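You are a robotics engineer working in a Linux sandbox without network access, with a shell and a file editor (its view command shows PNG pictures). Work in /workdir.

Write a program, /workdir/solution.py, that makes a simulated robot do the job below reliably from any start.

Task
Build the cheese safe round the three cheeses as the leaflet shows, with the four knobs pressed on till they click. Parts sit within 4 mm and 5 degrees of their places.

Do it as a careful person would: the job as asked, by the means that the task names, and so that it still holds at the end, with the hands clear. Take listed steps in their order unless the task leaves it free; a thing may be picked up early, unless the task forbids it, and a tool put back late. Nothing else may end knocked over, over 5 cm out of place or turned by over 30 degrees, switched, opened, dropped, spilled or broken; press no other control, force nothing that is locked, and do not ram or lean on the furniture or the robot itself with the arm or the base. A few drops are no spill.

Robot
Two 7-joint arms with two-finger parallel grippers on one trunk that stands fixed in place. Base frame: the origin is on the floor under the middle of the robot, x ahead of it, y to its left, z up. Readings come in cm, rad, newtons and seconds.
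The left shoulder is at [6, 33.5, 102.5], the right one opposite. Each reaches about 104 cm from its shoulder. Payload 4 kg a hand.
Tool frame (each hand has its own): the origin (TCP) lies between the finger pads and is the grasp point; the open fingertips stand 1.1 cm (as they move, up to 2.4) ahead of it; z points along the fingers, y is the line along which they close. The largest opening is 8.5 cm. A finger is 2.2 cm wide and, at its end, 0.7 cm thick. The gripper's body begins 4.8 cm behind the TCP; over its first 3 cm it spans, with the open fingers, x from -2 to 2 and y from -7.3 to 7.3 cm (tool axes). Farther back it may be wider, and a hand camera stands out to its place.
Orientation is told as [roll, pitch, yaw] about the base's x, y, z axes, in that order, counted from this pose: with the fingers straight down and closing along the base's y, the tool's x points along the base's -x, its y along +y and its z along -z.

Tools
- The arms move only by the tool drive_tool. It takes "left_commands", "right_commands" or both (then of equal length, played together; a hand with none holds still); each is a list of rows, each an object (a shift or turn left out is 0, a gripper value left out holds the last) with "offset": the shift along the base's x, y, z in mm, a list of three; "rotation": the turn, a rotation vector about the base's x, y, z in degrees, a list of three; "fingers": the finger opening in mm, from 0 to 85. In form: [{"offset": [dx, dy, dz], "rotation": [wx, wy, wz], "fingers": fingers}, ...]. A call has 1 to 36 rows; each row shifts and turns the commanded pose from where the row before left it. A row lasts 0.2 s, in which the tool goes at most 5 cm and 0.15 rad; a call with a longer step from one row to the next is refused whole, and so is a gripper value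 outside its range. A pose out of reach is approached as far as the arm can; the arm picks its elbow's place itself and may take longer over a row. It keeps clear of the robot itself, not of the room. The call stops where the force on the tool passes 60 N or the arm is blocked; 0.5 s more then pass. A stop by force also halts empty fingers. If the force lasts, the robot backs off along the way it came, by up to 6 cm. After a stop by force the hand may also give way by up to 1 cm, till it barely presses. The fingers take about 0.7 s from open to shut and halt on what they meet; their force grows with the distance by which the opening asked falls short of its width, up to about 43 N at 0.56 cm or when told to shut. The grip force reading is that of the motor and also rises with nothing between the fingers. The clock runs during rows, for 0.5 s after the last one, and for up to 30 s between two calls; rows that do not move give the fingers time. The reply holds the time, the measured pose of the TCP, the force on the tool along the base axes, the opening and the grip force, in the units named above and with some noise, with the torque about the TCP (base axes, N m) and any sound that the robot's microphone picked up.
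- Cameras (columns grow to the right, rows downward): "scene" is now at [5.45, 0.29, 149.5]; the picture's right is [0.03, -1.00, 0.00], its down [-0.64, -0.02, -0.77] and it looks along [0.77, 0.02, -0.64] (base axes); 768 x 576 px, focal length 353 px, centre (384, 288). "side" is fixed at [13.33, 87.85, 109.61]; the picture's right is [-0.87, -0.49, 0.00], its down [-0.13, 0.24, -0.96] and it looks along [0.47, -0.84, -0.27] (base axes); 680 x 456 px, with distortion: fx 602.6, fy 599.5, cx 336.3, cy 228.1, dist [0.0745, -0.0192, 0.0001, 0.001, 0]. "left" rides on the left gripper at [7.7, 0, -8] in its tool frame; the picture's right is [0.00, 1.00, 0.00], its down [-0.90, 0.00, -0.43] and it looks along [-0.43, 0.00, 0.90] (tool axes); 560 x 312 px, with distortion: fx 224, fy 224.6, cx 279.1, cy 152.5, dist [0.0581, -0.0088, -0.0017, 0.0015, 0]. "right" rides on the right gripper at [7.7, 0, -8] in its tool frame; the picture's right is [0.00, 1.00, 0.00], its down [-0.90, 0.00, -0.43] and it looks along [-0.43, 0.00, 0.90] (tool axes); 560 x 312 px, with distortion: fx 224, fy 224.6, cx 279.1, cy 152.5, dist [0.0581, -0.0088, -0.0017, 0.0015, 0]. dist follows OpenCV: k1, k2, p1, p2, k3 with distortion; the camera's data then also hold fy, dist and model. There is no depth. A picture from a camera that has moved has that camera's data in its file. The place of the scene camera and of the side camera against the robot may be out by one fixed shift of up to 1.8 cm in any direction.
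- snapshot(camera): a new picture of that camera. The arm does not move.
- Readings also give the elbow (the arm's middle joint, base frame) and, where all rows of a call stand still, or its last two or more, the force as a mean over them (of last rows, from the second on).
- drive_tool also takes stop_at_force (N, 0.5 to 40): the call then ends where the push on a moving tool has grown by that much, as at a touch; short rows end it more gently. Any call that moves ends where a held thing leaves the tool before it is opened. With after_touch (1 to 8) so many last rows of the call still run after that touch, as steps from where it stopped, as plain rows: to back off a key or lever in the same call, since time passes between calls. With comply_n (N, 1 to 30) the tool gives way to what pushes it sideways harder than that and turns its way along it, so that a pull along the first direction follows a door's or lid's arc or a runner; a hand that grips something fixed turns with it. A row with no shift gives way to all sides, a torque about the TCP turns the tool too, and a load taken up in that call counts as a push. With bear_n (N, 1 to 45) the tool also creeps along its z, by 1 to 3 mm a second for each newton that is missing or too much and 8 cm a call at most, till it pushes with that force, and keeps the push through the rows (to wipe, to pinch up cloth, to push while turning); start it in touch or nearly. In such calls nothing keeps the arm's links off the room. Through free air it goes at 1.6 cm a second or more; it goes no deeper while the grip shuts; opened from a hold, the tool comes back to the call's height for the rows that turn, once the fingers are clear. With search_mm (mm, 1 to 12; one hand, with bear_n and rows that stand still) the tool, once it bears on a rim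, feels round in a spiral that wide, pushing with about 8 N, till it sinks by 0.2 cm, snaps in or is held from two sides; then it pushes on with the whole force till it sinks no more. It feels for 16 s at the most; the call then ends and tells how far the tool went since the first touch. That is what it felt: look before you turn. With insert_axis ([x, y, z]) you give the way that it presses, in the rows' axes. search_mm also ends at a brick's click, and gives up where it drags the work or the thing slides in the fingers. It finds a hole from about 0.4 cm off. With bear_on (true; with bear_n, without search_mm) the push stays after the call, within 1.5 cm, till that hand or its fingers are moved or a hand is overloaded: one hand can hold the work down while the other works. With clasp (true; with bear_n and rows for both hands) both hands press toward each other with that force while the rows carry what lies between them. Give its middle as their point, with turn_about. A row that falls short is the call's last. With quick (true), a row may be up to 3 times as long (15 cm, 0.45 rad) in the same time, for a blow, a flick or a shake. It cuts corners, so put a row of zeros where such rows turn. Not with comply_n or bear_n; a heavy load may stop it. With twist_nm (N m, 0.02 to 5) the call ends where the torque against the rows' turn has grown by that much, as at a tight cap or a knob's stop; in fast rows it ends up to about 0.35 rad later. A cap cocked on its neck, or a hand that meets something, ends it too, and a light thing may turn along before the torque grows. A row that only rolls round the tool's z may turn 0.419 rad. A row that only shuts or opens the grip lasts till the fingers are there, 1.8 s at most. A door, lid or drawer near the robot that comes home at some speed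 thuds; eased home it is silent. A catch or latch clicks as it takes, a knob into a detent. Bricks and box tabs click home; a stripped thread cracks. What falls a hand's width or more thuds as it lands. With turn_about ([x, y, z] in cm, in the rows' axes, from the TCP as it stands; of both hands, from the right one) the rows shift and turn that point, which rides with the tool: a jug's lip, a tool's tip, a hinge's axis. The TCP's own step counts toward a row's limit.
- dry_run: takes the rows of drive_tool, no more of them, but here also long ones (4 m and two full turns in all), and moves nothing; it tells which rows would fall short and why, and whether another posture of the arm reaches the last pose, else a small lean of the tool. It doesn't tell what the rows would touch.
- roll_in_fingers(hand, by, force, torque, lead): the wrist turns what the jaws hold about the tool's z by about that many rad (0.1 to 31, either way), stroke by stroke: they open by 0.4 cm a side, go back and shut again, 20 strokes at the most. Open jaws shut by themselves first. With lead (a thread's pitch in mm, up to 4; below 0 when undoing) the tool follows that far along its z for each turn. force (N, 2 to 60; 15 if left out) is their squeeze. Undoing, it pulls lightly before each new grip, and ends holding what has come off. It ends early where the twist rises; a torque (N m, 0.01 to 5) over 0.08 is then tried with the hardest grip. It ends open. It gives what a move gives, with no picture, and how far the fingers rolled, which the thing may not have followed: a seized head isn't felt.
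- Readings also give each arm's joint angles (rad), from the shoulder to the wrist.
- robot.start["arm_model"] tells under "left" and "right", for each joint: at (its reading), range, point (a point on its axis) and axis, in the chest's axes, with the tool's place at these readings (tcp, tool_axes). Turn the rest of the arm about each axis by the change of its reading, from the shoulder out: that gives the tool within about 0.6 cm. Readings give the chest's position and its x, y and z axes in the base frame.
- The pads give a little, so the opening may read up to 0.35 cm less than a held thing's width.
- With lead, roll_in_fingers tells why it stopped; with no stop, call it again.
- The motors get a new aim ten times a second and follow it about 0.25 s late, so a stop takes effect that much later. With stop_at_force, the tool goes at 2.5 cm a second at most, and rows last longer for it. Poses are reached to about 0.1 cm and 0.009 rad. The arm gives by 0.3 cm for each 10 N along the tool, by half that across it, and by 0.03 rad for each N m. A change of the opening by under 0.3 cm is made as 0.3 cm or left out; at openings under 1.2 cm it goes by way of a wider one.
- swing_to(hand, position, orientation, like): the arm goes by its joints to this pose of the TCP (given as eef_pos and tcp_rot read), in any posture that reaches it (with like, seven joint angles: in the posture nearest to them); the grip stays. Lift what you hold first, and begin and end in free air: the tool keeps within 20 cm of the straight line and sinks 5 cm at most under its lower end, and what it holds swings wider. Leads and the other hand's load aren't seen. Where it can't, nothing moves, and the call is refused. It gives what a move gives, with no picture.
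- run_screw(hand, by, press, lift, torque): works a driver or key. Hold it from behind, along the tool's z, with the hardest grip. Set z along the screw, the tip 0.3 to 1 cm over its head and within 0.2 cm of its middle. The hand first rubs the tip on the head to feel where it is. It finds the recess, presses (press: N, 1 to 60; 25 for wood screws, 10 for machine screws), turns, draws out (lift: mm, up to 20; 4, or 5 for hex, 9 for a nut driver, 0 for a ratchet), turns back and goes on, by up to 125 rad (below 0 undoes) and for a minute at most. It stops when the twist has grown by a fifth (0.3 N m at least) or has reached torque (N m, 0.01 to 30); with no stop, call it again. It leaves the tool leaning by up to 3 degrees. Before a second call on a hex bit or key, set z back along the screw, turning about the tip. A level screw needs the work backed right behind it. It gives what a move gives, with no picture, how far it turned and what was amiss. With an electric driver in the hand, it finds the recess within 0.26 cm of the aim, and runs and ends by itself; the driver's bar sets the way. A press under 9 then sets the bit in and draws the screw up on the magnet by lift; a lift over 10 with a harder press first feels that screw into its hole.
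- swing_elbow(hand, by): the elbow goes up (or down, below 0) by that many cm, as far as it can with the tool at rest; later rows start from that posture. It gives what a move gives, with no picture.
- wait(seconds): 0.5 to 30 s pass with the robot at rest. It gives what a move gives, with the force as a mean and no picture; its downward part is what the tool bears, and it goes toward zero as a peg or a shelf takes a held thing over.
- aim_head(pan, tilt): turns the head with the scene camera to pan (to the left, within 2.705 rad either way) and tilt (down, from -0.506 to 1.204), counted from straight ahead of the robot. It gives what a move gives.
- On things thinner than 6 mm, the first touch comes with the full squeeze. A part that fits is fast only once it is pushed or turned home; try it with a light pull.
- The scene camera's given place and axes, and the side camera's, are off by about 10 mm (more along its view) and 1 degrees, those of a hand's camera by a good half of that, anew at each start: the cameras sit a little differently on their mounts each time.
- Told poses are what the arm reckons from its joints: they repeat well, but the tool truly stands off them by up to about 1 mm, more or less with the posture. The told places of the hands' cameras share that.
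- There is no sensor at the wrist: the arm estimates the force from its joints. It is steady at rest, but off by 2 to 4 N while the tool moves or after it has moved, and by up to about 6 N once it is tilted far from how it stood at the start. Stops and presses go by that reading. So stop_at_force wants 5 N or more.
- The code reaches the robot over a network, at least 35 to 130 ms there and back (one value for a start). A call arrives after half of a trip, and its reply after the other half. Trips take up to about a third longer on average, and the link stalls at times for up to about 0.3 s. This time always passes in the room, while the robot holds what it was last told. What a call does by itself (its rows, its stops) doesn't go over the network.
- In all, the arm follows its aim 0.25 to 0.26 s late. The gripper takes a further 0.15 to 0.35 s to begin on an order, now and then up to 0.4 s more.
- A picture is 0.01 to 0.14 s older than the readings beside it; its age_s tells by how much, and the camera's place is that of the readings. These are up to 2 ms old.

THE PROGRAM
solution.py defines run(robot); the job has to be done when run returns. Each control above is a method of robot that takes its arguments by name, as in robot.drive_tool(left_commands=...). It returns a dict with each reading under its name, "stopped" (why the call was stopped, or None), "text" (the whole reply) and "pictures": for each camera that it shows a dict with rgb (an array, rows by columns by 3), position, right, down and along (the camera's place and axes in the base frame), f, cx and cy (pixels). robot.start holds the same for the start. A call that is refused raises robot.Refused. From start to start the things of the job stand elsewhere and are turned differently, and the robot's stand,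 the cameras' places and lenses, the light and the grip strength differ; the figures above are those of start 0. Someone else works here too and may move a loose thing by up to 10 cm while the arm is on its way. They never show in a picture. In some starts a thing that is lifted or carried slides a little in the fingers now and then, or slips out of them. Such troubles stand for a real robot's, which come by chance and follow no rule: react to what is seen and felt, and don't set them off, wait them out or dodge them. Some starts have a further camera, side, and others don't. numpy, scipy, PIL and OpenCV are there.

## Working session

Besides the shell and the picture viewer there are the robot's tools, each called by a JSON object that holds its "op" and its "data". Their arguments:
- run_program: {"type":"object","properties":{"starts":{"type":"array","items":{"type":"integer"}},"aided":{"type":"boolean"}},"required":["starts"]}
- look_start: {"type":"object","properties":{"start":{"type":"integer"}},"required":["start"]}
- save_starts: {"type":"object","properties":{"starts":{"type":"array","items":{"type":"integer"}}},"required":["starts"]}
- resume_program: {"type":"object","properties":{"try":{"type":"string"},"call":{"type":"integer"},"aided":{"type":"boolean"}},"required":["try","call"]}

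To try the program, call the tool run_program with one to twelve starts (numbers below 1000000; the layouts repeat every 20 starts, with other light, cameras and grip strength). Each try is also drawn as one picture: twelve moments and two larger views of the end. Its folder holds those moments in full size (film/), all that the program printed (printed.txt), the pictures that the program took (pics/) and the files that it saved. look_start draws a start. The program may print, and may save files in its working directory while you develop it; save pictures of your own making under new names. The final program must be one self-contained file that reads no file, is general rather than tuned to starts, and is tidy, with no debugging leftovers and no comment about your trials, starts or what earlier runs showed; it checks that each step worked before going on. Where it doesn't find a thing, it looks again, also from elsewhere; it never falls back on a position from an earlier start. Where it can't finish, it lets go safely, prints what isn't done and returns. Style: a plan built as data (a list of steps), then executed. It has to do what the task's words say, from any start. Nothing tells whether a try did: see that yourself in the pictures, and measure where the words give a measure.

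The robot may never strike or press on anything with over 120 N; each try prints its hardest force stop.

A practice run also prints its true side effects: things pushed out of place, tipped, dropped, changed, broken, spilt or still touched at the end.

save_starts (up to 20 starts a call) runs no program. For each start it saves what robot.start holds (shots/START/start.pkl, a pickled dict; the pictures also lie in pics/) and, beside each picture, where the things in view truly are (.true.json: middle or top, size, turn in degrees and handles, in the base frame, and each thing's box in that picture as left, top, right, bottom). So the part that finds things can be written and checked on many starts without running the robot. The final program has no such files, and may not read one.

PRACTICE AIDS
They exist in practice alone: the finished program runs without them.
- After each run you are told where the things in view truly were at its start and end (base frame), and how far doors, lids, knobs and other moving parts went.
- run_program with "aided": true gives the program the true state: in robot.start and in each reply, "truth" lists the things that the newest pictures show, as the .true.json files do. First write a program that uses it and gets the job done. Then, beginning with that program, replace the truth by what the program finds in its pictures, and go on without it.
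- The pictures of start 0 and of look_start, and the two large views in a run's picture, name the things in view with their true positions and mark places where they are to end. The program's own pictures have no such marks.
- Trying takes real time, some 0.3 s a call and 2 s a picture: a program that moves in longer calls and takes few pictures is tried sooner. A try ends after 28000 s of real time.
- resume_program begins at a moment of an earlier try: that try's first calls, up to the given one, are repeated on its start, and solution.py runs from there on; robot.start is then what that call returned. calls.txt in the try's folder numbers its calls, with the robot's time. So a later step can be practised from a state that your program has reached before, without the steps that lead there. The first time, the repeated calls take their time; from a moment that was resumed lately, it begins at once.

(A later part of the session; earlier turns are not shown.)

```bash
cd /workdir/dev; cat src/d_vision.py src/e_arm.py
```

```text
# ---------------------------------------------------------------- seeing

EDGE_ERROR = 0.5    # pixels
FAINT_EDGE = 0.02   # change per pixel, as a share of the brightness
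BEARINGS = 12       # the edge directions that the search tells apart

# The bounds of log(red / green), log(green / blue) and log(brightness / that of the wood in view).
COLOURS = {"dark": ((-9, -9, -9), (9, 9, -0.7)),
           "oak": ((0.2, 0.33, -0.6), (0.45, 0.7, 0.3)),
           "walnut": ((0.19, 0.13, -2.6), (1.0, 0.9, -0.38)),
           "beech": ((0.08, 0.22, -0.7), (0.28, 0.55, 0.45)),
           "ivory": ((0.0, 0.04, 0.15), (0.13, 0.26, 1.0)),
           "green": ((-1.5, -0.1, -2.5), (-0.15, 1.5, 0.1)),
           "brass": ((0.0, 0.75, -1.3), (0.6, 9, 0.4)),
           "white": ((0.0, 0.0, 0.12), (0.12, 0.13, 1.0)),
           "cream": ((-0.03, 0.14, -0.03), (0.14, 0.42, 0.9)),
           "yellow": ((0.0, 0.55, -0.2), (0.36, 1.4, 0.7))}


def sample(image, pixels, outside=0):
    return cv2.remap(image, pixels.astype(np.float32), None, cv2.INTER_LINEAR, borderValue=(outside,) * 3)


def tones_of(image):
    """Each pixel in the terms of COLOURS."""
    smooth = cv2.GaussianBlur(image, (0, 0), 0.6) + 4
    red, green, blue = np.log(smooth).transpose(2, 0, 1)
    tones = np.dstack([red - green, green - blue, np.log(smooth.mean(2))])
    wood = (tones[..., 0] > 0.08) & (tones[..., 1] > 0.28) & (tones[..., 2] > np.percentile(tones[..., 2], 30))
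    tones[..., 2] -= min(np.median(tones[..., 2][wood]) if wood.any() else 5.0, 5.2)
    return tones


def edginess_of(image):
    """For each direction and pixel, how clearly an edge runs there, from 0 to 1."""
    smooth = cv2.GaussianBlur(image, (0, 0), 0.7)
    faint = 1.5 * FAINT_EDGE * (np.linalg.norm(cv2.blur(smooth, (5, 5)), axis=2) + 60)
    dx, dy = (cv2.Sobel(smooth, -1, k, 1 - k, scale=1 / 8) for k in (1, 0))
    xx, xy, yy = (cv2.GaussianBlur((a * b).sum(2), (0, 0), 0.8) for a, b in ((dx, dx), (dx, dy), (dy, dy)))
    angles = np.arange(BEARINGS, dtype=np.float32)[:, None, None] * 2 * np.pi / BEARINGS
    return np.maximum((xx - yy) * np.cos(angles) + 2 * xy * np.sin(angles), 0) / (xx + yy + faint ** 2)


class View:
    """One picture and its camera. `blockers` are the (shape, pose) pairs that may hide things.

    Without a calibrated mount the view is rough: things may seem to stand higher or lower than they do.
    """

    def __init__(self, picture, mount=None, fingers=()):
        self.image = picture["rgb"].astype(np.float32)
        self.size = np.array(self.image.shape[1::-1])
        self.told = shift(*picture["position"])
        self.told[:3, :3] = np.array([picture["right"], picture["down"], picture["along"]]).T
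        self.rough = mount is None
        self.camera = self.told if self.rough else self.told @ mount
        self.focal = np.array([picture["f"], picture.get("fy", picture["f"])])
        self.centre = np.array([picture["cx"], picture["cy"]])
        self.distortion = picture.get("dist", np.zeros(5))
        self.fingers = self.blockers = list(fingers)
        self.tones, self.edginess = tones_of(self.image), edginess_of(self.image)

    @property
    def eye(self):
        return self.camera[:3, 3]

    def among(self, blockers):
        """The same view, with more things in it that may hide a shape."""
        view = copy.copy(self)
        view.blockers = self.blockers + list(blockers)
        return view

    def from_hand(self):
        """The same view in the frame of the tool that carries the camera."""
        view, (fingers, tool) = copy.copy(self), self.fingers[0]
        view.camera = inverse(tool) @ self.camera
        view.fingers = view.blockers = [(fingers, np.eye(4))]
        return view

    def project(self, points, camera=None):
        camera = self.camera if camera is None else camera
        local = (points - camera[:3, 3]) @ camera[:3, :3]
        depth = np.maximum(local[..., 2], 1e-3)
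        x, y = local[..., 0] / depth, local[..., 1] / depth
        k1, k2, p1, p2, _ = self.distortion
        r2 = np.minimum(x * x + y * y, 3.0)
        swell = 1 + r2 * (k1 + k2 * r2)
        return np.stack([x * swell + 2 * p1 * x * y + p2 * (r2 + 2 * x * x),
                         y * swell + 2 * p2 * x * y + p1 * (r2 + 2 * y * y)], -1) * self.focal + self.centre

    def unhidden(self, shape, pose, points):
        """Which of a shape's own points neither it nor anything else hides."""
        clear = ~shape.hides(apply(inverse(pose), self.eye), points, -0.02)
        for other, place in self.blockers:
            local = inverse(place)
            clear &= ~other.hides(apply(local, self.eye), apply(local @ pose, points), 0.12)
        return clear

    def edges(self, shape, pose):
        """The visible edge points of a shape, their pixels and the normals there."""
        points, directions = shape.edges(apply(inverse(pose), self.eye))
        pixels = self.project(apply(pose, points))
        run = self.project(apply(pose, points + 0.05 * directions)) - pixels
        keep = self.unhidden(shape, pose, points) & ((pixels > 3) & (pixels < self.size - 4)).all(1)
        return points[keep], pixels[keep], unit(run[keep]) @ np.array([[0, 1.0], [-1, 0]])

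    def likeness(self, colour, points):
        """How well the picture has this colour at these points, from 0 to 1."""
        tones = sample(self.tones, self.project(points), outside=99)
        low, high = COLOURS[colour]
        beyond = (tones - np.clip(tones, low, high)) / (0.05, 0.07, 0.15)
        likeness = np.exp(-0.5 * (beyond ** 2).sum(-1))
        for shape, pose in self.fingers:
            alike, local = likeness > 0.05, inverse(pose)
            likeness[alike] *= ~shape.hides(apply(local, self.eye), apply(local, points[alike]), 0)
        return likeness


class Marks:
    """Where the edges of a shape were found in a view, within `reach` pixels of a pose."""

    def __init__(self, view, shape, pose, reach):
        self.view = view
        self.points, pixels, self.normals = view.edges(shape, pose)
        self.tried = len(pixels)
        offsets, found = self.trace(pixels, reach) if self.tried else (np.zeros(0), np.zeros(0, bool))
        self.places = ((pixels * self.normals).sum(1) + offsets)[found]
        self.points, self.normals = self.points[found], self.normals[found]

    def trace(self, pixels, reach):
        steps = np.arange(-reach - 1.5, reach + 1.6, 0.5)
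        across = pixels[:, None] + steps[:, None] * self.normals[:, None]
        sideways = self.normals[:, None, ::-1] * (1, -1)
        colours = sum(sample(self.view.image, across + k * sideways) for k in (-1, 0, 1)) / 3
        slope = np.linalg.norm(colours[:, 4:] - colours[:, :-4], axis=2) / 2
        before, here, after = slope[:, :-2], slope[:, 1:-1], slope[:, 2:]
        steps = steps[3:-3]
        peaks = np.where((here >= before) & (here > after), here, 0)
        best = (peaks * np.exp(-(steps / reach) ** 2)).argmax(1)
        before, here, after, peak = (a[np.arange(len(best)), best] for a in (before, here, after, peaks))
        between = 0.25 * (before - after) / np.minimum(before - 2 * here + after, -1e-6)
        brightness = np.linalg.norm(colours, axis=2).mean(1) + 60
        return steps[best] + np.clip(between, -0.5, 0.5), peak > FAINT_EDGE * brightness

    def errors(self, pose, camera=None):
        pixels = self.view.project(apply(pose, self.points), camera)
        return ((pixels * self.normals).sum(1) - self.places) / EDGE_ERROR


@dataclass
class Sighting:
    pose: np.ndarray
    support: float      # the share of the expected edges that were found


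def best(sightings):
    return max(sightings, key=lambda seen: seen.support)


def fit(views, shape, pose, spread, pivot=None, reaches=(4, 3, 2, 2)):
    """Moves a shape onto the edges in the views, by about `spread` in the pivot's frame."""
    pivot = pose if pivot is None else pivot
    local = inverse(pivot) @ pose
    total = np.zeros(6)
    for reach in reaches:
        marks = [Marks(view, shape, pivot @ nudge(total) @ local, reach) for view in views]
        errors = lambda six: np.concatenate([m.errors(pivot @ nudge(six) @ local) for m in marks])
        if sum(len(m.places) for m in marks) < 8:
            return Sighting(pose, 0.0)
        total = solve(errors, spread, start=total)
    support = np.exp(-errors(total) ** 2 / 4).sum() / sum(m.tried for m in marks)
    return Sighting(pivot @ nudge(total) @ local, support)


def best_fit(views, shape, poses, spread, pivot=None):
    """Fits from each pose, then from beside the best so far, which may have caught on the wrong edges."""
    seen = best(fit(views, shape, pose, spread, pivot) for pose in poses)
    for axis, sign in itertools.product((5, 0, 1, 2), (0.6, -0.6)):
        if spread[axis] > 0.15:
            about = seen.pose if pivot is None else pivot
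            beside = about @ nudge(sign * np.eye(6)[axis] * spread) @ inverse(about) @ seen.pose
            other = fit(views, shape, beside, spread, pivot)
            seen = other if other.support > seen.support + 0.01 else seen
    return seen


def colour_match(view, shape, pose):
    def share(colour, points, present=True):
        likeness = view.likeness(colour, apply(pose, points)[None]).mean()
        return likeness if present else 1 - 0.5 * likeness

    telltales = [0.5 + 0.5 * share(*patch) for patch in shape.telltales if view.unhidden(shape, pose, patch[1]).all()]
    return np.prod([share(*patch) for patch in shape.patches]) ** (1 / len(shape.patches)) * np.prod(telltales)


def in_frame(view, shape, pose):
    """The share of a shape's edges that lies inside the picture."""
    pixels = view.project(apply(pose, shape.edges(apply(inverse(pose), view.eye))[0]))
    return ((pixels > 3) & (pixels < view.size - 4)).all(1).mean()


def search(view, shape, centre, radius, attitudes, count):
    """The likeliest rough poses of a shape that rests in one of the attitudes near the centre."""
    distance = np.linalg.norm(view.eye - centre)
    step = 1.5 * distance / view.focal[0]
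    inner = int(radius / step)
    rim = int(max(np.linalg.norm(points, axis=1).max() for _, points, _ in shape.patches) / step) + 1
    ticks = np.arange(-inner - rim, inner + rim + 1) * step
    grid = np.dstack(np.meshgrid(ticks, ticks, 0, indexing="ij")) + centre

    @cache
    def plan(colour, height):
        return view.likeness(colour, grid + (0, 0, height))

    span, found = 2 * inner + 1, []
    for attitude in attitudes:
        colours = 1
        for colour, points, present in shape.patches:
            share = 0
            for x, y, z in apply(attitude, points):
                i, j = rim + round(x / step), rim + round(y / step)
                share += plan(colour, round(z, 1))[i:i + span, j:j + span] / len(points)
            colours *= np.maximum(share if present else 1 - 0.5 * share, 0) ** (1 / len(shape.patches))
        likely = colours > max(0.5, 0.7 * colours.max())
        places, colours = grid[rim:-rim, rim:-rim][likely], colours[likely]
        tiles = np.round((places - centre)[:, :2] / (0.25 * distance)) @ (1, 1000)
        for tile in np.unique(tiles):
            here = places[tiles == tile]
            scores = edge_match(view, shape, attitude, here) * colours[tiles == tile]
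            found += [(scores[k], shift(*here[k]) @ attitude) for k in peaks(scores, here, count)]
    poses = []
    for score, pose in sorted(found, key=lambda entry: -entry[0]):
        if score > 0.1 and all(apart(pose, p) > 1 or np.trace(pose.T[:3, :3] @ p[:3, :3]) < 2.99 for p in poses):
            poses.append(pose)
            if len(poses) == count:
                break
    return poses


def edge_match(view, shape, attitude, places):
    """How well a shape's edges lie on the picture's, at each of some places near each other."""
    points, _, normals = view.edges(shape, shift(*places.mean(0)) @ attitude)
    if len(points) < 8:
        return np.zeros(len(places))
    some = slice(None, None, len(points) // 70 + 1)
    pixels = view.project(places[:, None] + apply(attitude, points[some]))
    column, row = np.clip(pixels.round().astype(int), 0, view.size - 1).transpose(2, 0, 1)
    bearing = np.round(np.arctan2(normals[some, 1], normals[some, 0]) / np.pi * BEARINGS).astype(int) % BEARINGS
    return view.edginess[bearing, row, column].mean(1)


def peaks(scores, places, count):
    scores = scores.copy()
    while count and scores.max() > 0:
        best = scores.argmax()
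        scores[np.linalg.norm(places - places[best], axis=1) < 1] = 0
        count -= 1
        yield best


def overlaps(shape, pose, others):
    """Whether a shape would stand in the place of one of the other (shape, pose) pairs."""
    points = apply(pose, np.concatenate([points for _, points, present in shape.patches if present]))
    return any(other.holds(apply(inverse(place), points), 0.35) for other, place in others)


def judge(view, kind, pose):
    """Fits a part that stands about there, and scores it by its edges and colours."""
    shape = kind.shape
    seen = fit([view], shape, pose, kind.doubt, shift(*apply(pose, shape.patches[0][1]).mean(0)), (3, 2, 2))
    seen.support *= np.sqrt(colour_match(view, shape, seen.pose)) * min(1, in_frame(view, shape, seen.pose) / 0.85)
    return seen


def detect(view, kind, centre, radius, count=1, guesses=(), attitudes=None):
    """Searches, fits and ranks: the best distinct sightings of a kind of part."""
    attitudes = attitudes or kind.attitudes()
    poses = [*guesses, *search(view, kind.shape, np.asarray(centre, float), radius, attitudes, 8 * count + 12)]
    distinct = []
    for seen in sorted((judge(view, kind, pose) for pose in poses), key=lambda s: -s.support):
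        if len(distinct) < count and not overlaps(kind.shape, seen.pose, [(kind.shape, s.pose) for s in distinct]):
            beside = [at_level(kind.handle(seen.pose), centre[2]) @ shift(*way)
                      for way in np.r_[circle(0.3, count=4), circle(0.7, count=4)]]
            distinct.append(best([seen] + [judge(view, kind, pose) for pose in beside]))
    return distinct


def calibrate(views, shape, poses):
    """How a hand's camera truly sits on its mount, and the pose of the level shape that the views show."""
    marks = [Marks(view, shape, pose, 2) for view, pose in zip(views, poses)]
    guess = shift(*np.mean([pose[:2, 3] for pose in poses], 0), TABLE) @ turn(z=yaw_of(poses[0]))

    def errors(x):
        return np.concatenate([m.errors(shift(*x[12 + 3 * k:15 + 3 * k]) @ guess @ nudge(x[6:12]),
                                        m.view.told @ nudge(x[:6])) for k, m in enumerate(marks)])

    spread = np.array([0.6, 0.6, 1.2] + [0.7] * 3 + [2, 2, 0.05, 0, 0, 3] + [0.025] * (3 * len(views)))
    x = solve(errors, spread, start=solve(lambda x: errors(x) / 30, spread * 30), rounds=8)
    return nudge(x[:6]), guess @ nudge(x[6:12]), abs(x[12:]).max()


# ---------------------------------------------------------------- moving

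DOWN = turn(x=180)          # fingers down, with the hand's camera on the far side
TOLD_ZERO = turn(y=180)     # the tool's axes where its orientation reads zero
HOME_JOINTS = [0, 0.3, 0, 1.5, 0, 1.35, 0]
WIDE = 8.5
LEG = 9                     # rows between two looks at the elbow


class Trouble(Exception):
    """Something did not work, and may be tried again."""


def hand_pose(position, heading=0.0, lean=0.0):
    """Fingers down, the camera toward the heading, and the camera's side raised by the lean."""
    return shift(*position) @ turn(z=heading) @ turn(y=-lean) @ DOWN


def heading_of(pose):
    return yaw_of(pose @ DOWN)


class Link:
    """The robot and its newest readings."""

    def __init__(self, robot):
        self.robot, self.readings = robot, robot.start
        self.clicks = 0

    def call(self, tool, **arguments):
        try:
            self.readings = getattr(self.robot, tool)(**arguments)
        except self.robot.Refused as refusal:
            raise Trouble(f"{tool} was refused: {refusal}")
        self.clicks += any(sound in str(self.readings.get("heard")) for sound in ("snap", "click"))
        return self.readings

    def picture(self, camera):
        self.call("wait", seconds=0.5)
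        return self.robot.snapshot(camera=camera)["pictures"][camera]


class Arm:
    def __init__(self, link, side):
        self.link, self.side = link, side
        self.outward = 1 if side == "left" else -1
        self.mount = None       # how its camera truly sits, once that is measured
        self.grip = None        # the opening and the force with which the fingers took what they hold
        model = link.robot.start["arm_model"][side]
        shoulder, elbow, wrist = np.array(model["point"])[[1, 3, 5]]
        self.shoulder = shoulder + link.readings["chest position"]
        self.upper, self.fore = np.linalg.norm(elbow - shoulder), np.linalg.norm(wrist - elbow)
        self.tool_length = np.linalg.norm(model["tcp"] - wrist)
        self.home = hand_pose(self.shoulder + (32, 8.5 * self.outward, 5.5))

    def reading(self, name):
        return self.link.readings[f"{self.side}_{name}"]

    @property
    def pose(self):
        pose = shift(*self.reading("eef_pos"))
        pose[:3, :3] = Rotation.from_euler("xyz", self.reading("tcp_rot")).as_matrix()
        return pose @ TOLD_ZERO

    def posture(self, pose):
        """The wrist and the elbow at its highest, counted from the shoulder, with the tool at this pose."""
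        wrist = pose[:3, 3] - self.tool_length * pose[:3, 2] - self.shoulder
        span = np.linalg.norm(wrist)
        to_elbow = min(self.upper, (span ** 2 + self.upper ** 2 - self.fore ** 2) / (2 * span))
        upward = unit(np.cross(wrist, np.cross((0, 0, 1), wrist)))
        return wrist, to_elbow * unit(wrist) + np.sqrt(self.upper ** 2 - to_elbow ** 2) * upward

    def slack(self, pose):
        """How far inside the arm's limits a pose lies, in about cm; below 0 it is out of reach."""
        wrist, elbow = self.posture(pose)
        span = np.linalg.norm(wrist)
        stretch = min(self.upper + self.fore - 1.3 - span, span - 26.5)
        if stretch < 0:
            return stretch
        bend = np.degrees(np.arccos(np.clip(unit(wrist - elbow) @ pose[:3, 2], -1, 1)))
        heading = heading_of(pose)
        twist = heading - np.degrees(np.arctan2(wrist[1], wrist[0]))
        return min(stretch, (114 - bend) / 4, (bend - 10) / 4, (155 - abs(twist)) / 8, (170 - abs(heading)) / 8)

    def sticks_out(self, pose):
        """How far the wrist stands out to the side, where a wall may be, beyond both the tool and a safe span."""
        wrist = self.posture(pose)[0]
        return self.outward * wrist[1] - max(20, self.outward * (pose[1, 3] - self.shoulder[1]) + 1)

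    def within_reach(self, pose):
        """The pose, drawn level toward the middle of the arm's range as far as it has to be."""
        way = (pose[:3, 3] - self.shoulder) * (1, 1, 0)
        inward = -unit(way) * np.sign(np.linalg.norm(way) - 45)
        tries = [shift(*inward * 0.5 * k) @ pose for k in range(50)]
        return next((p for p in tries if self.slack(p) >= 0), pose)

    def drive(self, rows, **options):
        """Runs the rows, and tells why they were stopped, if they were."""
        for first in range(0, len(rows), 36):
            reply = self.link.call("drive_tool", **{f"{self.side}_commands": rows[first:first + 36]}, **options)
            self.check_grip()
            if reply["stopped"]:
                return reply["stopped"]
        return None

    def check_grip(self):
        """A light grip's force is noisy, so only several low readings count as a loss."""
        if not self.grip:
            return
        width, force = self.grip
        for _ in range(4):
            if self.reading("width") > width - 0.3 and self.reading("grip_force") > 0.25 * force:
                return
            self.link.call("wait", seconds=0.5)
        self.grip = None
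        raise Trouble(f"the {self.side} hand lost its part")

    def rows(self, start, goal, pace):
        """A straight line on which the camera never swings round past the robot's side."""
        swing = heading_of(goal) - heading_of(start)
        tilt = rotation_vector(turn(z=-swing) @ goal @ inverse(start))
        way = goal[:3, 3] - start[:3, 3]
        count = int(max(np.linalg.norm(way) / pace, (abs(swing) + np.linalg.norm(tilt)) / min(8, 5 * pace))) + 1
        turns = [turn(z=swing * k / count) @ turn(*tilt * k / count) for k in range(count + 1)]
        return [{"offset": list(10 * way / count), "rotation": list(rotation_vector(b @ a.T))}
                for a, b in zip(turns, turns[1:])]

    def follow(self, goals, pace=4.0, **options):
        path = [self.pose, *goals]
        return self.drive([row for a, b in zip(path, path[1:]) for row in self.rows(a, b, pace)], **options)

    def go(self, goal, pace=4.0):
        """A straight move through free air. A stop for a part that is in fact still held doesn't end it."""
        for _ in range(10):
            rows = self.rows(self.pose, goal, pace)
            stopped = self.drive(rows[:LEG])
            if stopped and "held thing" not in stopped:
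                break
            if pace > 2:
                self.raise_elbow()
            if not stopped and len(rows) <= LEG:
                break
        miss = np.linalg.norm((goal - self.pose)[:3, 3])
        if stopped or miss > 1.2:
            raise Trouble(f"the {self.side} arm fell {miss:.1f} cm short ({stopped or 'out of reach'})")

    def raise_elbow(self):
        """Left to itself, the elbow drifts out to the side, where a wall may be."""
        off = self.posture(self.pose)[1] + self.shoulder - self.reading("elbow")
        if np.linalg.norm(off) > 10 and off[2] > 1:
            self.link.call("swing_elbow", hand=self.side, by=float(off[2]))

    def rise(self, height):
        """Straight up to the height, from whatever pose."""
        way = height - self.pose[2, 3]
        if way > 0:
            count = int(way / 3) + 1
            self.drive([{"offset": [0, 0, 10 * way / count]}] * count)

    def untwist(self):
        """An upper arm that has passed the upright may leave the shoulder turned round, with no room to move."""
        if abs(np.array(self.reading("joint angles"))[[0, 2]]).max() > 1.9:
            self.swing_home()

    def travel(self, goal, height):
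        """Up to the height, across and down."""
        self.untwist()
        start = self.pose
        if apart(start, goal) > 1.5 or abs(heading_of(goal) - heading_of(start)) > 8:
            if start[2, 3] < height - 0.3:
                self.go(self.within_reach(at_level(start, height)))
            if goal[2, 3] < height - 0.3:
                self.go(self.within_reach(at_level(goal, height)))
        self.go(goal)

    def settle(self, goal, point, tolerance=0.035):
        """Works off what friction in the joints leaves, till a point of the tool's is over its place."""
        for attempt in range(7):
            error = apply(goal, point) - apply(self.pose, point)
            tilt = rotation_vector(goal @ inverse(self.pose))
            if np.linalg.norm(error[:2]) < tolerance * (1 + attempt / 6) and np.linalg.norm(tilt) < 0.6:
                return
            tilt *= np.linalg.norm(tilt) > 0.3 and attempt < 3 or np.linalg.norm(tilt) >= 0.6
            error -= np.cross(np.radians(tilt), self.pose[:3, :3] @ point)
            self.drive([{"offset": list(10 * (0.9 if attempt == 0 else 0.6) * error), "rotation": list(0.8 * tilt)}])

    def feel(self, goals, force=8.0, pace=0.15):
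        """Creeps through the goals, and tells whether something stopped the tool."""
        return bool(self.follow(goals, pace, stop_at_force=force))

    def sink(self, goal, pace, force=8.0):
        """Feels its way down, on past stops that prove to be nothing, and tells how far it fell short."""
        for _ in range(3):
            before = self.pose[2, 3]
            stopped = self.feel([goal], force, pace)
            if not stopped or self.pose[2, 3] < goal[2, 3] + 0.3 or before - self.pose[2, 3] < 0.1:
                break
        return self.pose[2, 3] - goal[2, 3]

    def press(self, touch, most=38):
        """Presses straight down at a pose, harder and harder, and tells whether something clicked.

        The arm gives under the load and would slide off, so each step also steers back over the spot.
        """
        def step(down, count, steer):
            self.drive([{"offset": [*(steer * (touch - self.pose)[:2, 3]), -down]}] * count)

        self.go(shift(z=0.6) @ touch, 1.5)
        self.settle(shift(z=0.6) @ touch, (0, 0, pad_reach(0)), 0.08)
        clicks, rest = self.link.clicks, self.reading("force")[2]
        for _ in range(25):
            step(1.5, 2, 3)
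            too_far = self.reading("force")[2] - rest > most or self.pose[2, 3] < touch[2, 3] - 0.7
            if self.link.clicks > clicks or too_far:
                break
        for _ in range(25):
            if self.pose[2, 3] > touch[2, 3] + 0.3:
                break
            step(-2.5, 3, 2)
        self.rise(touch[2, 3] + 3)
        return self.link.clicks > clicks

    def fingers(self, opening):
        self.grip = None
        self.drive([{"fingers": 10 * float(np.clip(opening, 0, WIDE))}])

    def squeeze(self, opening):
        """Closes to the opening, and tells the mean force of the grip."""
        self.fingers(opening)
        return np.mean([self.link.call("wait", seconds=0.5)[f"{self.side}_grip_force"] for _ in range(3)])

    def take(self, width, give):
        """Shuts the fingers on something of about this width, and tells whether it is there."""
        force = self.squeeze(0)
        if abs(self.reading("width") - width) < give:
            self.grip = self.reading("width"), force
        return bool(self.grip)

    def take_softly(self, width, enough):
        """Closes a hair farther each time till the pads press hard enough; jaws that stall would bite."""
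        opening = width - 0.075
        for attempt in range(20):
            force = self.squeeze(opening)
            if force > enough * (1 - 0.02 * attempt):
                self.grip = self.reading("width"), force
                break
            self.fingers(width + 0.7)
            opening -= 0.01 if force > 0.25 else 0.02
        return bool(self.grip)

    def swing_home(self):
        self.rise(self.home[2, 3] - 3)
        self.link.call("swing_to", hand=self.side, position=list(self.home[:3, 3]), like=HOME_JOINTS,
                       orientation=list(Rotation.from_matrix((self.home @ TOLD_ZERO)[:3, :3]).as_euler("xyz")))

    def looking_at(self, point, heading, lean, distance):
        """The pose that shows a point in the middle of the picture, under the fingertips."""
        pose = hand_pose(point, heading, lean)
        return self.within_reach(pose @ shift(*-(np.array([7.7, 0, -8]) + distance * unit(np.array([-0.33, 0, 1])))))

    def view(self):
        picture = self.link.picture(self.side)
        self.check_grip()
        return View(picture, self.mount, [(finger_shape(self.reading("width")), self.pose)])
```

```bash
cd /workdir/dev; sed -n 1,420p src/f_job.py
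```

```text
# ---------------------------------------------------------------- keeping track of things

CLEAR = TABLE + 17.5        # nothing of the job stands higher
SAFE_SEEN = 0.55            # the support that the safe needs, as many straight edges resemble it

# Heading, lean, shift to the side and distance of the views of the floor that show how a hand's camera sits.
CALIBRATION_STANDS = ((-100, 0, 0, 23), (-50, 20, 0, 23), (0, 0, 12, 27), (0, 0, -12, 27), (10, 30, 0, 23),
                      (60, -10, 0, 23), (100, 10, 10, 27), (100, 10, -10, 27))


def aligned(pose, like, period):
    """Of the poses that look the same, the one turned most nearly like another."""
    off = yaw_of(pose) - yaw_of(like)
    return pose @ turn(z=(wrap(off, period) if period else 0) - off)


def shows_hole(view, place):
    """Whether a knob that stands about there has a dark hole in its top."""
    pose = fit([view], UPTURNED_KNOB.shape, place, UPTURNED_KNOB.doubt).pose
    top = at_height(np.r_[[(0, 0)], circle(0.8, count=8)], KNOB.shape.height)
    middle, *rim = sample(view.tones, view.project(apply(pose, top))[None])[0, :, 2]
    return middle < np.median(rim) - 0.55


def attitude_of(views, place):
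    """Which way up a knob is, and its sighting. It may roll a little from one view to the next."""
    disc = np.concatenate([circle(radius, count=int(30 * radius)) for radius in np.arange(0.1, 2, 0.2)])
    points = apply(place, at_height(disc, 1))
    brass = np.mean([view.likeness("brass", points[None])[0] for view in views], 0)
    place = shift(*np.average(points, 0, brass ** 4 + 1e-6)[:2], place[2, 3])
    upturned = np.mean([shows_hole(view, place) for view in views]) > 0.5
    options = [(kind, [fit([view], kind.shape, place @ attitude, kind.doubt * (1, 1, 0, 1, 1, 0.5)) for view in views])
               for kind in ([UPTURNED_KNOB] if upturned else [KNOB, LYING_KNOB]) for attitude in kind.attitudes()]
    kind, sightings = max(options, key=lambda option: sum(seen.support for seen in option[1]))
    return kind, best_fit(views, kind.shape, [best(sightings).pose], kind.doubt * (1, 1, 2, 1, 1, 1))


def toward_wax(view, pose):
    """A gouda's pose with x toward its wax, or None if the view shows too little of either end to tell."""
    eye = apply(inverse(pose), view.eye)
    side = np.sign(eye[0])
    end = np.array([(2.3 * side, y, z) for y in (-0.6, 0.6) for z in (1.1, 1.5)])
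    sight = eye - end.mean(0)
    pixels_high = GOUDA.shape.height * view.focal[0] * side * sight[0] / (sight @ sight)
    if pixels_high < 8 or not view.unhidden(GOUDA.shape, pose, end).all():
        return None
    reddish, yellowish, _ = sample(view.tones, view.project(apply(pose, end))[None])[0].mean(0)
    waxed = reddish - yellowish > 0.1
    return pose @ turn(z=0 if waxed == (side > 0) else 180)


@dataclass(eq=False)
class Part:
    kind: Kind
    pose: np.ndarray        # in the base frame while it is loose, in the floor's once it is built in
    ground: float = TRAY    # the height of what it stands on while it is loose
    barred: tuple = ()      # headings at which the fingers met something beside it
    unsure: bool = False    # whether it takes a closer look to tell which way up or round it is


class Workplace:
    """The arms, and what their cameras have shown of the safe and the parts."""

    def __init__(self, robot):
        self.link = Link(robot)
        self.arms = {side: Arm(self.link, side) for side in ("left", "right")}
        self.floor = self.rack = None
        self.loose = []
        self.built = {}         # by the name of the seat
        self.knob_fell = False
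        self.rounds = 0         # of looking, so that each is from other sides than the last

    def bodies(self, without=()):
        """The (shape, pose) pairs of all known parts but the floor."""
        return ([(p.kind.shape, p.pose) for p in self.loose if p not in without] +
                [(p.kind.shape, self.floor @ p.pose) for p in self.built.values() if p not in without])

    def missing(self, kind):
        return kind.count - sum(p.kind.name == kind.name for p in [*self.loose, *self.built.values()])

    def is_free(self, tool, opening, margin, without=()):
        """Whether the hand can be there without meeting a part, the rack or the table."""
        points = apply(tool, hand_points(opening))
        obstacles = self.bodies(without) + [(RACK, self.rack)] * (self.rack is not None and RACK not in without)
        return points[:, 2].min() > TABLE + 0.1 and not any(
            shape.holds(apply(inverse(pose), points[points[:, 2] < pose[2, 3] + shape.height + 1]), margin)
            for shape, pose in obstacles if apart(pose, tool) < 30)

    def use(self, side):
        """Sends the other arm home, out of the way."""
        for arm in self.arms.values():
            if arm.side != side and apart(arm.pose, arm.home) > 2:
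                arm.travel(arm.home, CLEAR + 5)
        return self.arms.get(side)

    # ---- in one view

    def see_part(self, view, part):
        """A close search for a part, round where it is thought to be."""
        guess = at_level(part.kind.handle(part.pose), part.ground)
        attitudes = [turn(z=yaw_of(guess))] if part.kind.fallen else None
        found = detect(view, part.kind, guess[:3, 3], 1.8, 1, part.kind.around(guess), attitudes)
        return [Sighting(aligned(seen.pose, guess, part.kind.period), seen.support)
                for seen in found if seen.support > part.kind.evidence]

    def recognise(self, view, kind, centre, radius):
        """Sightings of parts of a kind near the centre, other than the known ones."""
        view = view.among(self.bodies())
        return [seen for rough in detect(view, kind, (*centre[:2], TRAY), radius, kind.count) if rough.support > 0.3
                for seen in self.see_part(view, Part(kind, rough.pose))]

    def safe_in(self, view):
        """The shape of the safe's frame, and the view with all else that may hide it."""
        frame = [p for p in self.built.values() if p.kind in (POST, ROOF)]
        shape = Assembly([(FLOOR.shape, np.eye(4))] + [(p.kind.shape, p.pose) for p in frame])
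        return shape, view.among(self.bodies(frame))

    def true_camera(self, view):
        """A view's camera, turned so that it shows the safe where that is known to stand."""
        shape, view = self.safe_in(view)
        seen = best_fit([view], shape, [self.floor], [0.03, 0.03, 0.1, 0.4, 0.4, 0.4], view.camera)
        return self.floor @ inverse(seen.pose) @ view.camera if seen.support > SAFE_SEEN else view.camera

    def see_safe(self, view, radius=0.0):
        """Brings the floor's pose up to date from a view, and returns the sighting if there is one."""
        shape, view = self.safe_in(view)
        starts = [self.floor]
        for height in (0, -1.3, 1.3) if view.rough else (0,) if radius else ():
            starts += search(view, shape, self.floor[:3, 3] + (0, 0, height), radius,
                             FLOOR.attitudes(yaw_of(self.floor)), 5)
        seen = best_fit([view], shape, starts, [0.4, 0.4, 0.8 if view.rough else 0.03, 0, 0, 1.5])
        if seen.support > (SEEN if view.rough else SAFE_SEEN):
            self.floor = at_level(seen.pose, TABLE)
            return seen
        return None

    def note_rack(self):
        """The rack lies under the row of posts, with the panes behind it."""
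        posts = np.array([p.pose[:2, 3] for p in self.loose if p.kind is POST])
        panes = np.array([p.pose[:2, 3] for p in self.loose if p.kind is PANEL])
        across = np.linalg.svd(posts - posts.mean(0))[2][1]
        back = across * np.sign(across @ (panes.mean(0) - posts.mean(0)))
        self.rack = shift(*posts.mean(0), TRAY) @ turn(z=np.degrees(np.arctan2(back[1], back[0])))

    def see_rack(self, view):
        """Brings the pose of the rack, which may slide with its tray, up to date from a view."""
        starts = [self.rack] + search(view, RACK, self.rack[:3, 3], 2.5, [turn(z=yaw_of(self.rack))], 3)
        seen = best_fit([view], RACK, starts, [0.4, 0.4, 0, 0, 0, 1.5])
        if seen.support > SAFE_SEEN:
            self.rack = seen.pose

    def hints(self, kinds):
        """The (kind, sighting) pairs in which the head's camera sees parts of these kinds, the likeliest first."""
        view = View(self.link.picture("scene"))
        found = [(kind, seen) for kind in kinds
                 for seen in detect(view, kind, (60, 0, TABLE if kind is FLOOR else TRAY), 60, kind.count + 1)]
        return [(kind, seen) for kind, seen in sorted(found, key=lambda hint: -hint[1].support) if seen.support > 0.3]

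    def room_in_front(self):
        """How far the head's camera sees bare table in front of the floor."""
        self.use(None)
        view = View(self.link.picture("scene"))
        found = detect(view, FLOOR, self.floor[:3, 3], 5)
        if not found:
            raise Trouble("the head's camera does not show the floor")
        ways = np.arange(1.5, 25, 0.5)
        strips = np.dstack(np.meshgrid(-9.5 - ways, np.linspace(-10, 10, 11), 0, indexing="ij"))
        tones = sample(view.tones, view.project(apply(aligned(found[0].pose, self.floor, FLOOR.period), strips)))
        warmth, light = tones[..., :2].sum(2), tones[..., 2] - np.median(tones[:4, :, 2])
        other = (warmth < 0.12) | (light < -0.6) | (warmth < np.median(warmth[:4]) - 0.14) & (light < -0.15)
        return min(ways[other.any(1)], default=ways[-1])

    # ---- from several sides

    def views_from(self, arm, stands, lowest=CLEAR + 2):
        """Views from those of the stands that the arm reaches, each raised clear of what is under it."""
        for stand in stands:
            stand = at_level(stand, max(stand[2, 3], lowest if self.is_free(stand, WIDE, 2) else CLEAR + 2))
            if arm.slack(stand) >= 0:
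                arm.travel(stand, CLEAR + 3)
                yield arm.view()

    def views_of(self, arm, point, distance, lowest=CLEAR + 2, lean=10):
        """Views of a point from above, from several sides in turn."""
        self.rounds += 1
        headings = arm.outward * (np.array([-75, 0, 70]) + 15 * np.sin(2.0 * self.rounds))
        yield from self.views_from(arm, [arm.looking_at(point, h, lean, distance) for h in headings], lowest)

    def lookouts(self, arm, places):
        """Views of the places from high up, then of the rest of the table."""
        sweep = [shift(x, arm.outward * y, TABLE) for y in (5, 35) for x in (42, 62)]
        visited = []
        for place in itertools.chain(places, sweep):
            if all(apart(place, other) > 6 for other in visited):
                visited.append(place)
                for view in self.views_of(arm, (*place[:2, 3], max(place[2, 3], TRAY + 3)), 31):
                    yield view, place

    def find_floor(self):
        self.use(None)
        places = [seen.pose for _, seen in self.hints([FLOOR])] if self.floor is None else [self.floor]
        for view, place in self.lookouts(self.arms["right"], places):
            known, self.floor = self.floor, shift(*place[:3, 3]) if self.floor is None else self.floor
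            if self.see_safe(view, 20):
                return
            self.floor = known
        raise Trouble("the floor was not found")

    def calibrate_camera(self, side):
        arm = self.use(side)
        views, poses = [], []
        for inward, lean, aside, distance in CALIBRATION_STANDS:
            middle, heading = apply(self.floor, (0, 0, FLOOR_HEIGHT)), -inward * arm.outward
            spot = middle + apply(turn(z=heading), (0, aside, 0))
            arm.travel(arm.looking_at(spot, heading, lean, distance), CLEAR + 1)
            view = arm.view()
            seen = self.see_safe(view, 12)
            if not seen:
                continue
            if apart(shift(*middle), self.floor) > 3:
                views, poses = [], []
            views.append(view)
            poses.append(fit([view], FLOOR.shape, seen.pose, [1, 1, 1, 1, 1, 2]).pose)
        if len(views) < 6:
            raise Trouble("the floor was not seen from enough sides")
        mount, floor, unexplained = calibrate(views, FLOOR.shape, poses)
        if unexplained > 0.25:
            raise Trouble("the views of the floor disagree")
        arm.mount, self.floor = mount, at_level(floor, TABLE)

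    def agreement(self, views, kind, pose):
        """How well the two best views bear out a sighting; 0 unless both do."""
        guess = at_level(kind.handle(pose), TRAY)
        again = [judge(view.among(self.bodies()), kind, guess) for view in views]
        supports = sorted(seen.support for seen in again if apart(kind.handle(seen.pose), guess) < 0.9)[-2:]
        return sum(supports) if len(supports) == 2 and supports[0] > kind.evidence else 0

    def unclaimed(self, kind, pose):
        """Whether a sighting could be of a part that is still missing."""
        return self.missing(kind) and not overlaps(kind.shape, pose, self.bodies())

    def follow_up(self, leads):
        """The places of the (kind, sighting) pairs that still need a look, the likeliest first, as the list grows."""
        followed = []
        for _ in range(8):
            fresh = [(kind, seen) for kind, seen in leads if self.unclaimed(kind, seen.pose)
                     and all(apart(seen.pose, other) > 6 for other in followed)]
            if fresh:
                kind, seen = max(fresh, key=lambda lead: lead[1].support)
                followed.append(seen.pose)
                yield kind.handle(seen.pose)

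    def take_stock(self, side, places=()):
        """Finds all loose parts of one hand's afresh."""
        self.use(None)
        self.loose = [p for p in self.loose if p.kind.hand != side]
        kinds = [kind for kind in PARTS if kind.hand == side and self.missing(kind)]
        leads = [(kind, seen) for kind, seen in self.hints(kinds) if apart(seen.pose, self.floor) > 14]
        near = [seen.pose[:3, 3] for _, seen in leads if apart(seen.pose, leads[0][1].pose) < 28]
        middle = [shift(*(np.min(near, 0) + np.max(near, 0)) / 2)] if near else []
        views, rough = [], len(leads)
        for view, place in self.lookouts(self.arms[side], itertools.chain(places, middle, self.follow_up(leads))):
            views.append(view)
            for kind in filter(self.missing, kinds):
                leads += [(kind, seen) for seen in self.recognise(view, kind, place[:3, 3], 24)]
                ranked = [Sighting(seen.pose, self.agreement(views[-3:], kind, seen.pose))
                          for other, seen in leads[rough:] if other is kind and self.unclaimed(kind, seen.pose)]
                for seen in sorted(ranked, key=lambda s: -s.support):
                    if seen.support and self.unclaimed(kind, seen.pose):
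                        unsure = kind is GOUDA or kind is KNOB and self.knob_fell
                        self.loose.append(Part(kind, seen.pose, unsure=unsure))
            if not any(self.missing(kind) for kind in kinds):
                return
        raise Trouble("not found: " + ", ".join(kind.name for kind in kinds if self.missing(kind)))

    def see_attitude(self, knob):
        """A knob as it has come to rest, seen from close by; None if it isn't there."""
        arm, place = self.use(KNOB.hand), shift(*knob.pose[:2, 3], knob.ground)
        arm.fingers(WIDE)
        views = [view.among(self.bodies([knob])) for view in self.views_of(arm, apply(place, (0, 0, 1)), 17, TRAY, -15)]
        kind, seen = attitude_of(views, place)
        return Part(kind, seen.pose, knob.ground) if seen.support > SEEN else None

    def see_wax(self, gouda, place):
        """The gouda that stands at a place, turned as a slanting view shows its wax; None if no view does."""
        arm, rough = self.use(GOUDA.hand), Part(GOUDA, place, place[2, 3])
        arm.fingers(WIDE)
        stands = [arm.looking_at(apply(place, (beyond, 0, 1.3)), wrap(yaw_of(place) + across), 10, 27)
                  for beyond in (20, -20) for across in (90, -90)]
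        for view in self.views_from(arm, sorted(stands, key=arm.slack, reverse=True)):
            view = view.among(self.bodies([gouda]))
            for seen in self.see_part(view, rough):
                pose = toward_wax(view, seen.pose)
                if pose is not None:
                    return replace(rough, pose=pose)
        return None

    def survey(self, part):
        """Finds out which way up or round a loose part is. One that isn't there is forgotten."""
        seen = self.see_wax(part, at_level(part.pose, part.ground)) if part.kind is GOUDA else self.see_attitude(part)
        self.loose = [other for other in self.loose + [seen] if other and other is not part]


# ---------------------------------------------------------------- building

TIP_UP = 72     # a fallen knob that is turned so far settles on its next face


@dataclass
class Grasp:
    name: str               # of the seat that the part is taken for
    part: Part
    grip: np.ndarray        # the tool in the part's frame
    seat: np.ndarray        # where the part is to go, in the floor's frame
    purpose: str = "seat"   # or for a knob, which then goes to a free place first: "tip up" or "move"
    pitch: float = 0.0      # how far the hand leans off a thin part's plane to reach it
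    cost: float = 0.0
    in_hand: np.ndarray = None  # the part in the tool's frame, once it is held
    as_taken: np.ndarray = None

    @property
    def kind(self):
        return self.part.kind

    @property
    def tool(self):
        """The tool as it takes the part, which it draws upright."""
        return self.kind.handle(self.part.pose) @ turn(y=self.pitch) @ shift(z=-self.kind.hold) @ self.grip

    @property
    def pads(self):
        """The middle of the pads' hold, in the tool's frame."""
        return shift(z=pad_reach(self.kind.width) - self.kind.bite)

    def seen_in(self, views):
        """The held part's pose in the tool's frame, as the hand's own views show it; it may have slid."""
        kind, turns = self.kind, self.kind.period > 0
        down = -views[-1].fingers[0][1][2, :3]
        drops = (0,) if kind.soft else np.arange(0, kind.reach_over - 0.3, 0.35)
        slid = [shift(*drop * down) @ shift(way) @ self.as_taken for drop in drops for way in (0, 0.4, -0.4, 0.8, -0.8)]
        spread = [0.2, 0.04, 0 if kind.soft else 0.12, 0.3, 1.0 * turns, 0.3 * turns]
        views = [view.from_hand() for view in views]
        still, *others = [fit(views, kind.shape, pose, spread, self.pads) for pose in [self.in_hand] + slid]
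        seen = best(others) if best(others).support > still.support + 0.05 else still
        if np.linalg.norm((seen.pose - self.as_taken)[:3, 3]) > 2:     # held by its very top, it may lean
            seen = best_fit(views, kind.shape, [seen.pose], [0.2, 0.1, 0.12, 4, 4, 1], self.pads)
        return seen.pose if seen.support > 0.3 else self.in_hand

    def seen_from_side(self, view, tool):
        """The same for a pane, from a view of its face. It may also have swung when a corner of it caught.

        What is within the error of the other arm's camera does not count as a change.
        """
        pads, pane = tool @ self.pads, tool @ self.in_hand
        starts = [pads @ turn(y=angle) @ shift(way) @ inverse(pads) @ shift(z=-drop) @ pane
                  for angle in range(-40, 41, 5) for way in (0, 1.2, -1.2) for drop in (0, 0.7)]
        seen = best_fit([view], self.kind.face, starts, [0.8, 0.05, 0.6, 0, 3, 0], pads)
        if seen.support < SEEN:
            return self.in_hand
        change = inverse(pads) @ seen.pose @ inverse(pane) @ pads
        along_it, down, swing = change[0, 3], change[2, 3], rotation_vector(change)[1]
        change = shift(along_it * (abs(along_it) > 0.4), 0, down * (abs(down) > 0.3))
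        change = change @ turn(y=swing * (abs(swing) > 1.5))
        return self.pads @ change @ inverse(self.pads) @ self.in_hand

    def has_moved_to(self, in_hand):
        return np.linalg.norm((in_hand - self.in_hand)[:3, 3]) > 0.35


class Job(Workplace):
    def __init__(self, robot):
        super().__init__(robot)
        self.held = None        # a grasp
        self.vacant = {}        # by name of a kind: where the first part of it was taken from
        self.clicks_before = 0  # as the newest part came to the safe

    def get_ready(self):
        for arm in sorted(self.arms.values(), key=lambda arm: -arm.outward * arm.pose[1, 3]):
            arm.swing_home()
            arm.fingers(WIDE)
        self.link.call("aim_head", pan=0.0, tilt=0.95)

    # ---- bringing the floor within reach

    def is_handy(self, floor, most_lean):
        """Whether the arms reach every seat on a floor that stands there."""
        def reaches(kind, seat, grip):
            low, arm = floor @ seat @ grip, self.arms[kind.hand]
            return min(arm.slack(low), arm.slack(at_level(low, CLEAR - 1.5 + grip[2, 3]))) >= 1

        return all(any(reaches(kind, seat, kind.grip(heading, lean))
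                       for lean in LEANS if lean <= most_lean for heading in kind.headings)
                   for kind, seat in SEATS.values())

    def draw_floor_near(self):
        """Slides the bare floor toward the robot as long as the arms can't work over it and there is room."""
        for _ in range(4):
            if self.built or self.is_handy(self.floor, 20):
                return
            ways = np.arange(0, self.room_in_front() - 2, 0.5)
            if len(ways) < 3:
                return
            self.pull_floor(next((way for way in ways if self.is_handy(self.floor @ shift(-way), 15)), ways[-1]))

    def pull_floor(self, way):
        """Pulls with two fingertips behind the floor, if it is still there, and looks where it has got to."""
        arm, start = self.arms["right"], self.floor
        tips = [start @ hand_pose((11.9, 0, 1.3), 0, lean) @ shift(z=-pad_reach(WIDE)) for lean in range(15, 50, 5)]
        behind = next((pose for pose in tips if arm.slack(shift(z=4) @ pose) > 0), tips[-1])
        arm.fingers(WIDE)
        arm.travel(shift(z=4) @ behind, CLEAR)
        if not arm.feel([behind], 12, 0.5):
            arm.feel([start @ shift(-way - 1.5) @ inverse(start) @ behind], 25, 0.5)
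        arm.go(start @ shift(0.6, 0, 4) @ inverse(start) @ arm.pose)
        self.floor = start @ shift(-way)
        arm.travel(arm.looking_at(self.floor[:3, 3], 0, 10, 28), CLEAR)
        if not self.see_safe(arm.view(), 12):
            self.find_floor()
```

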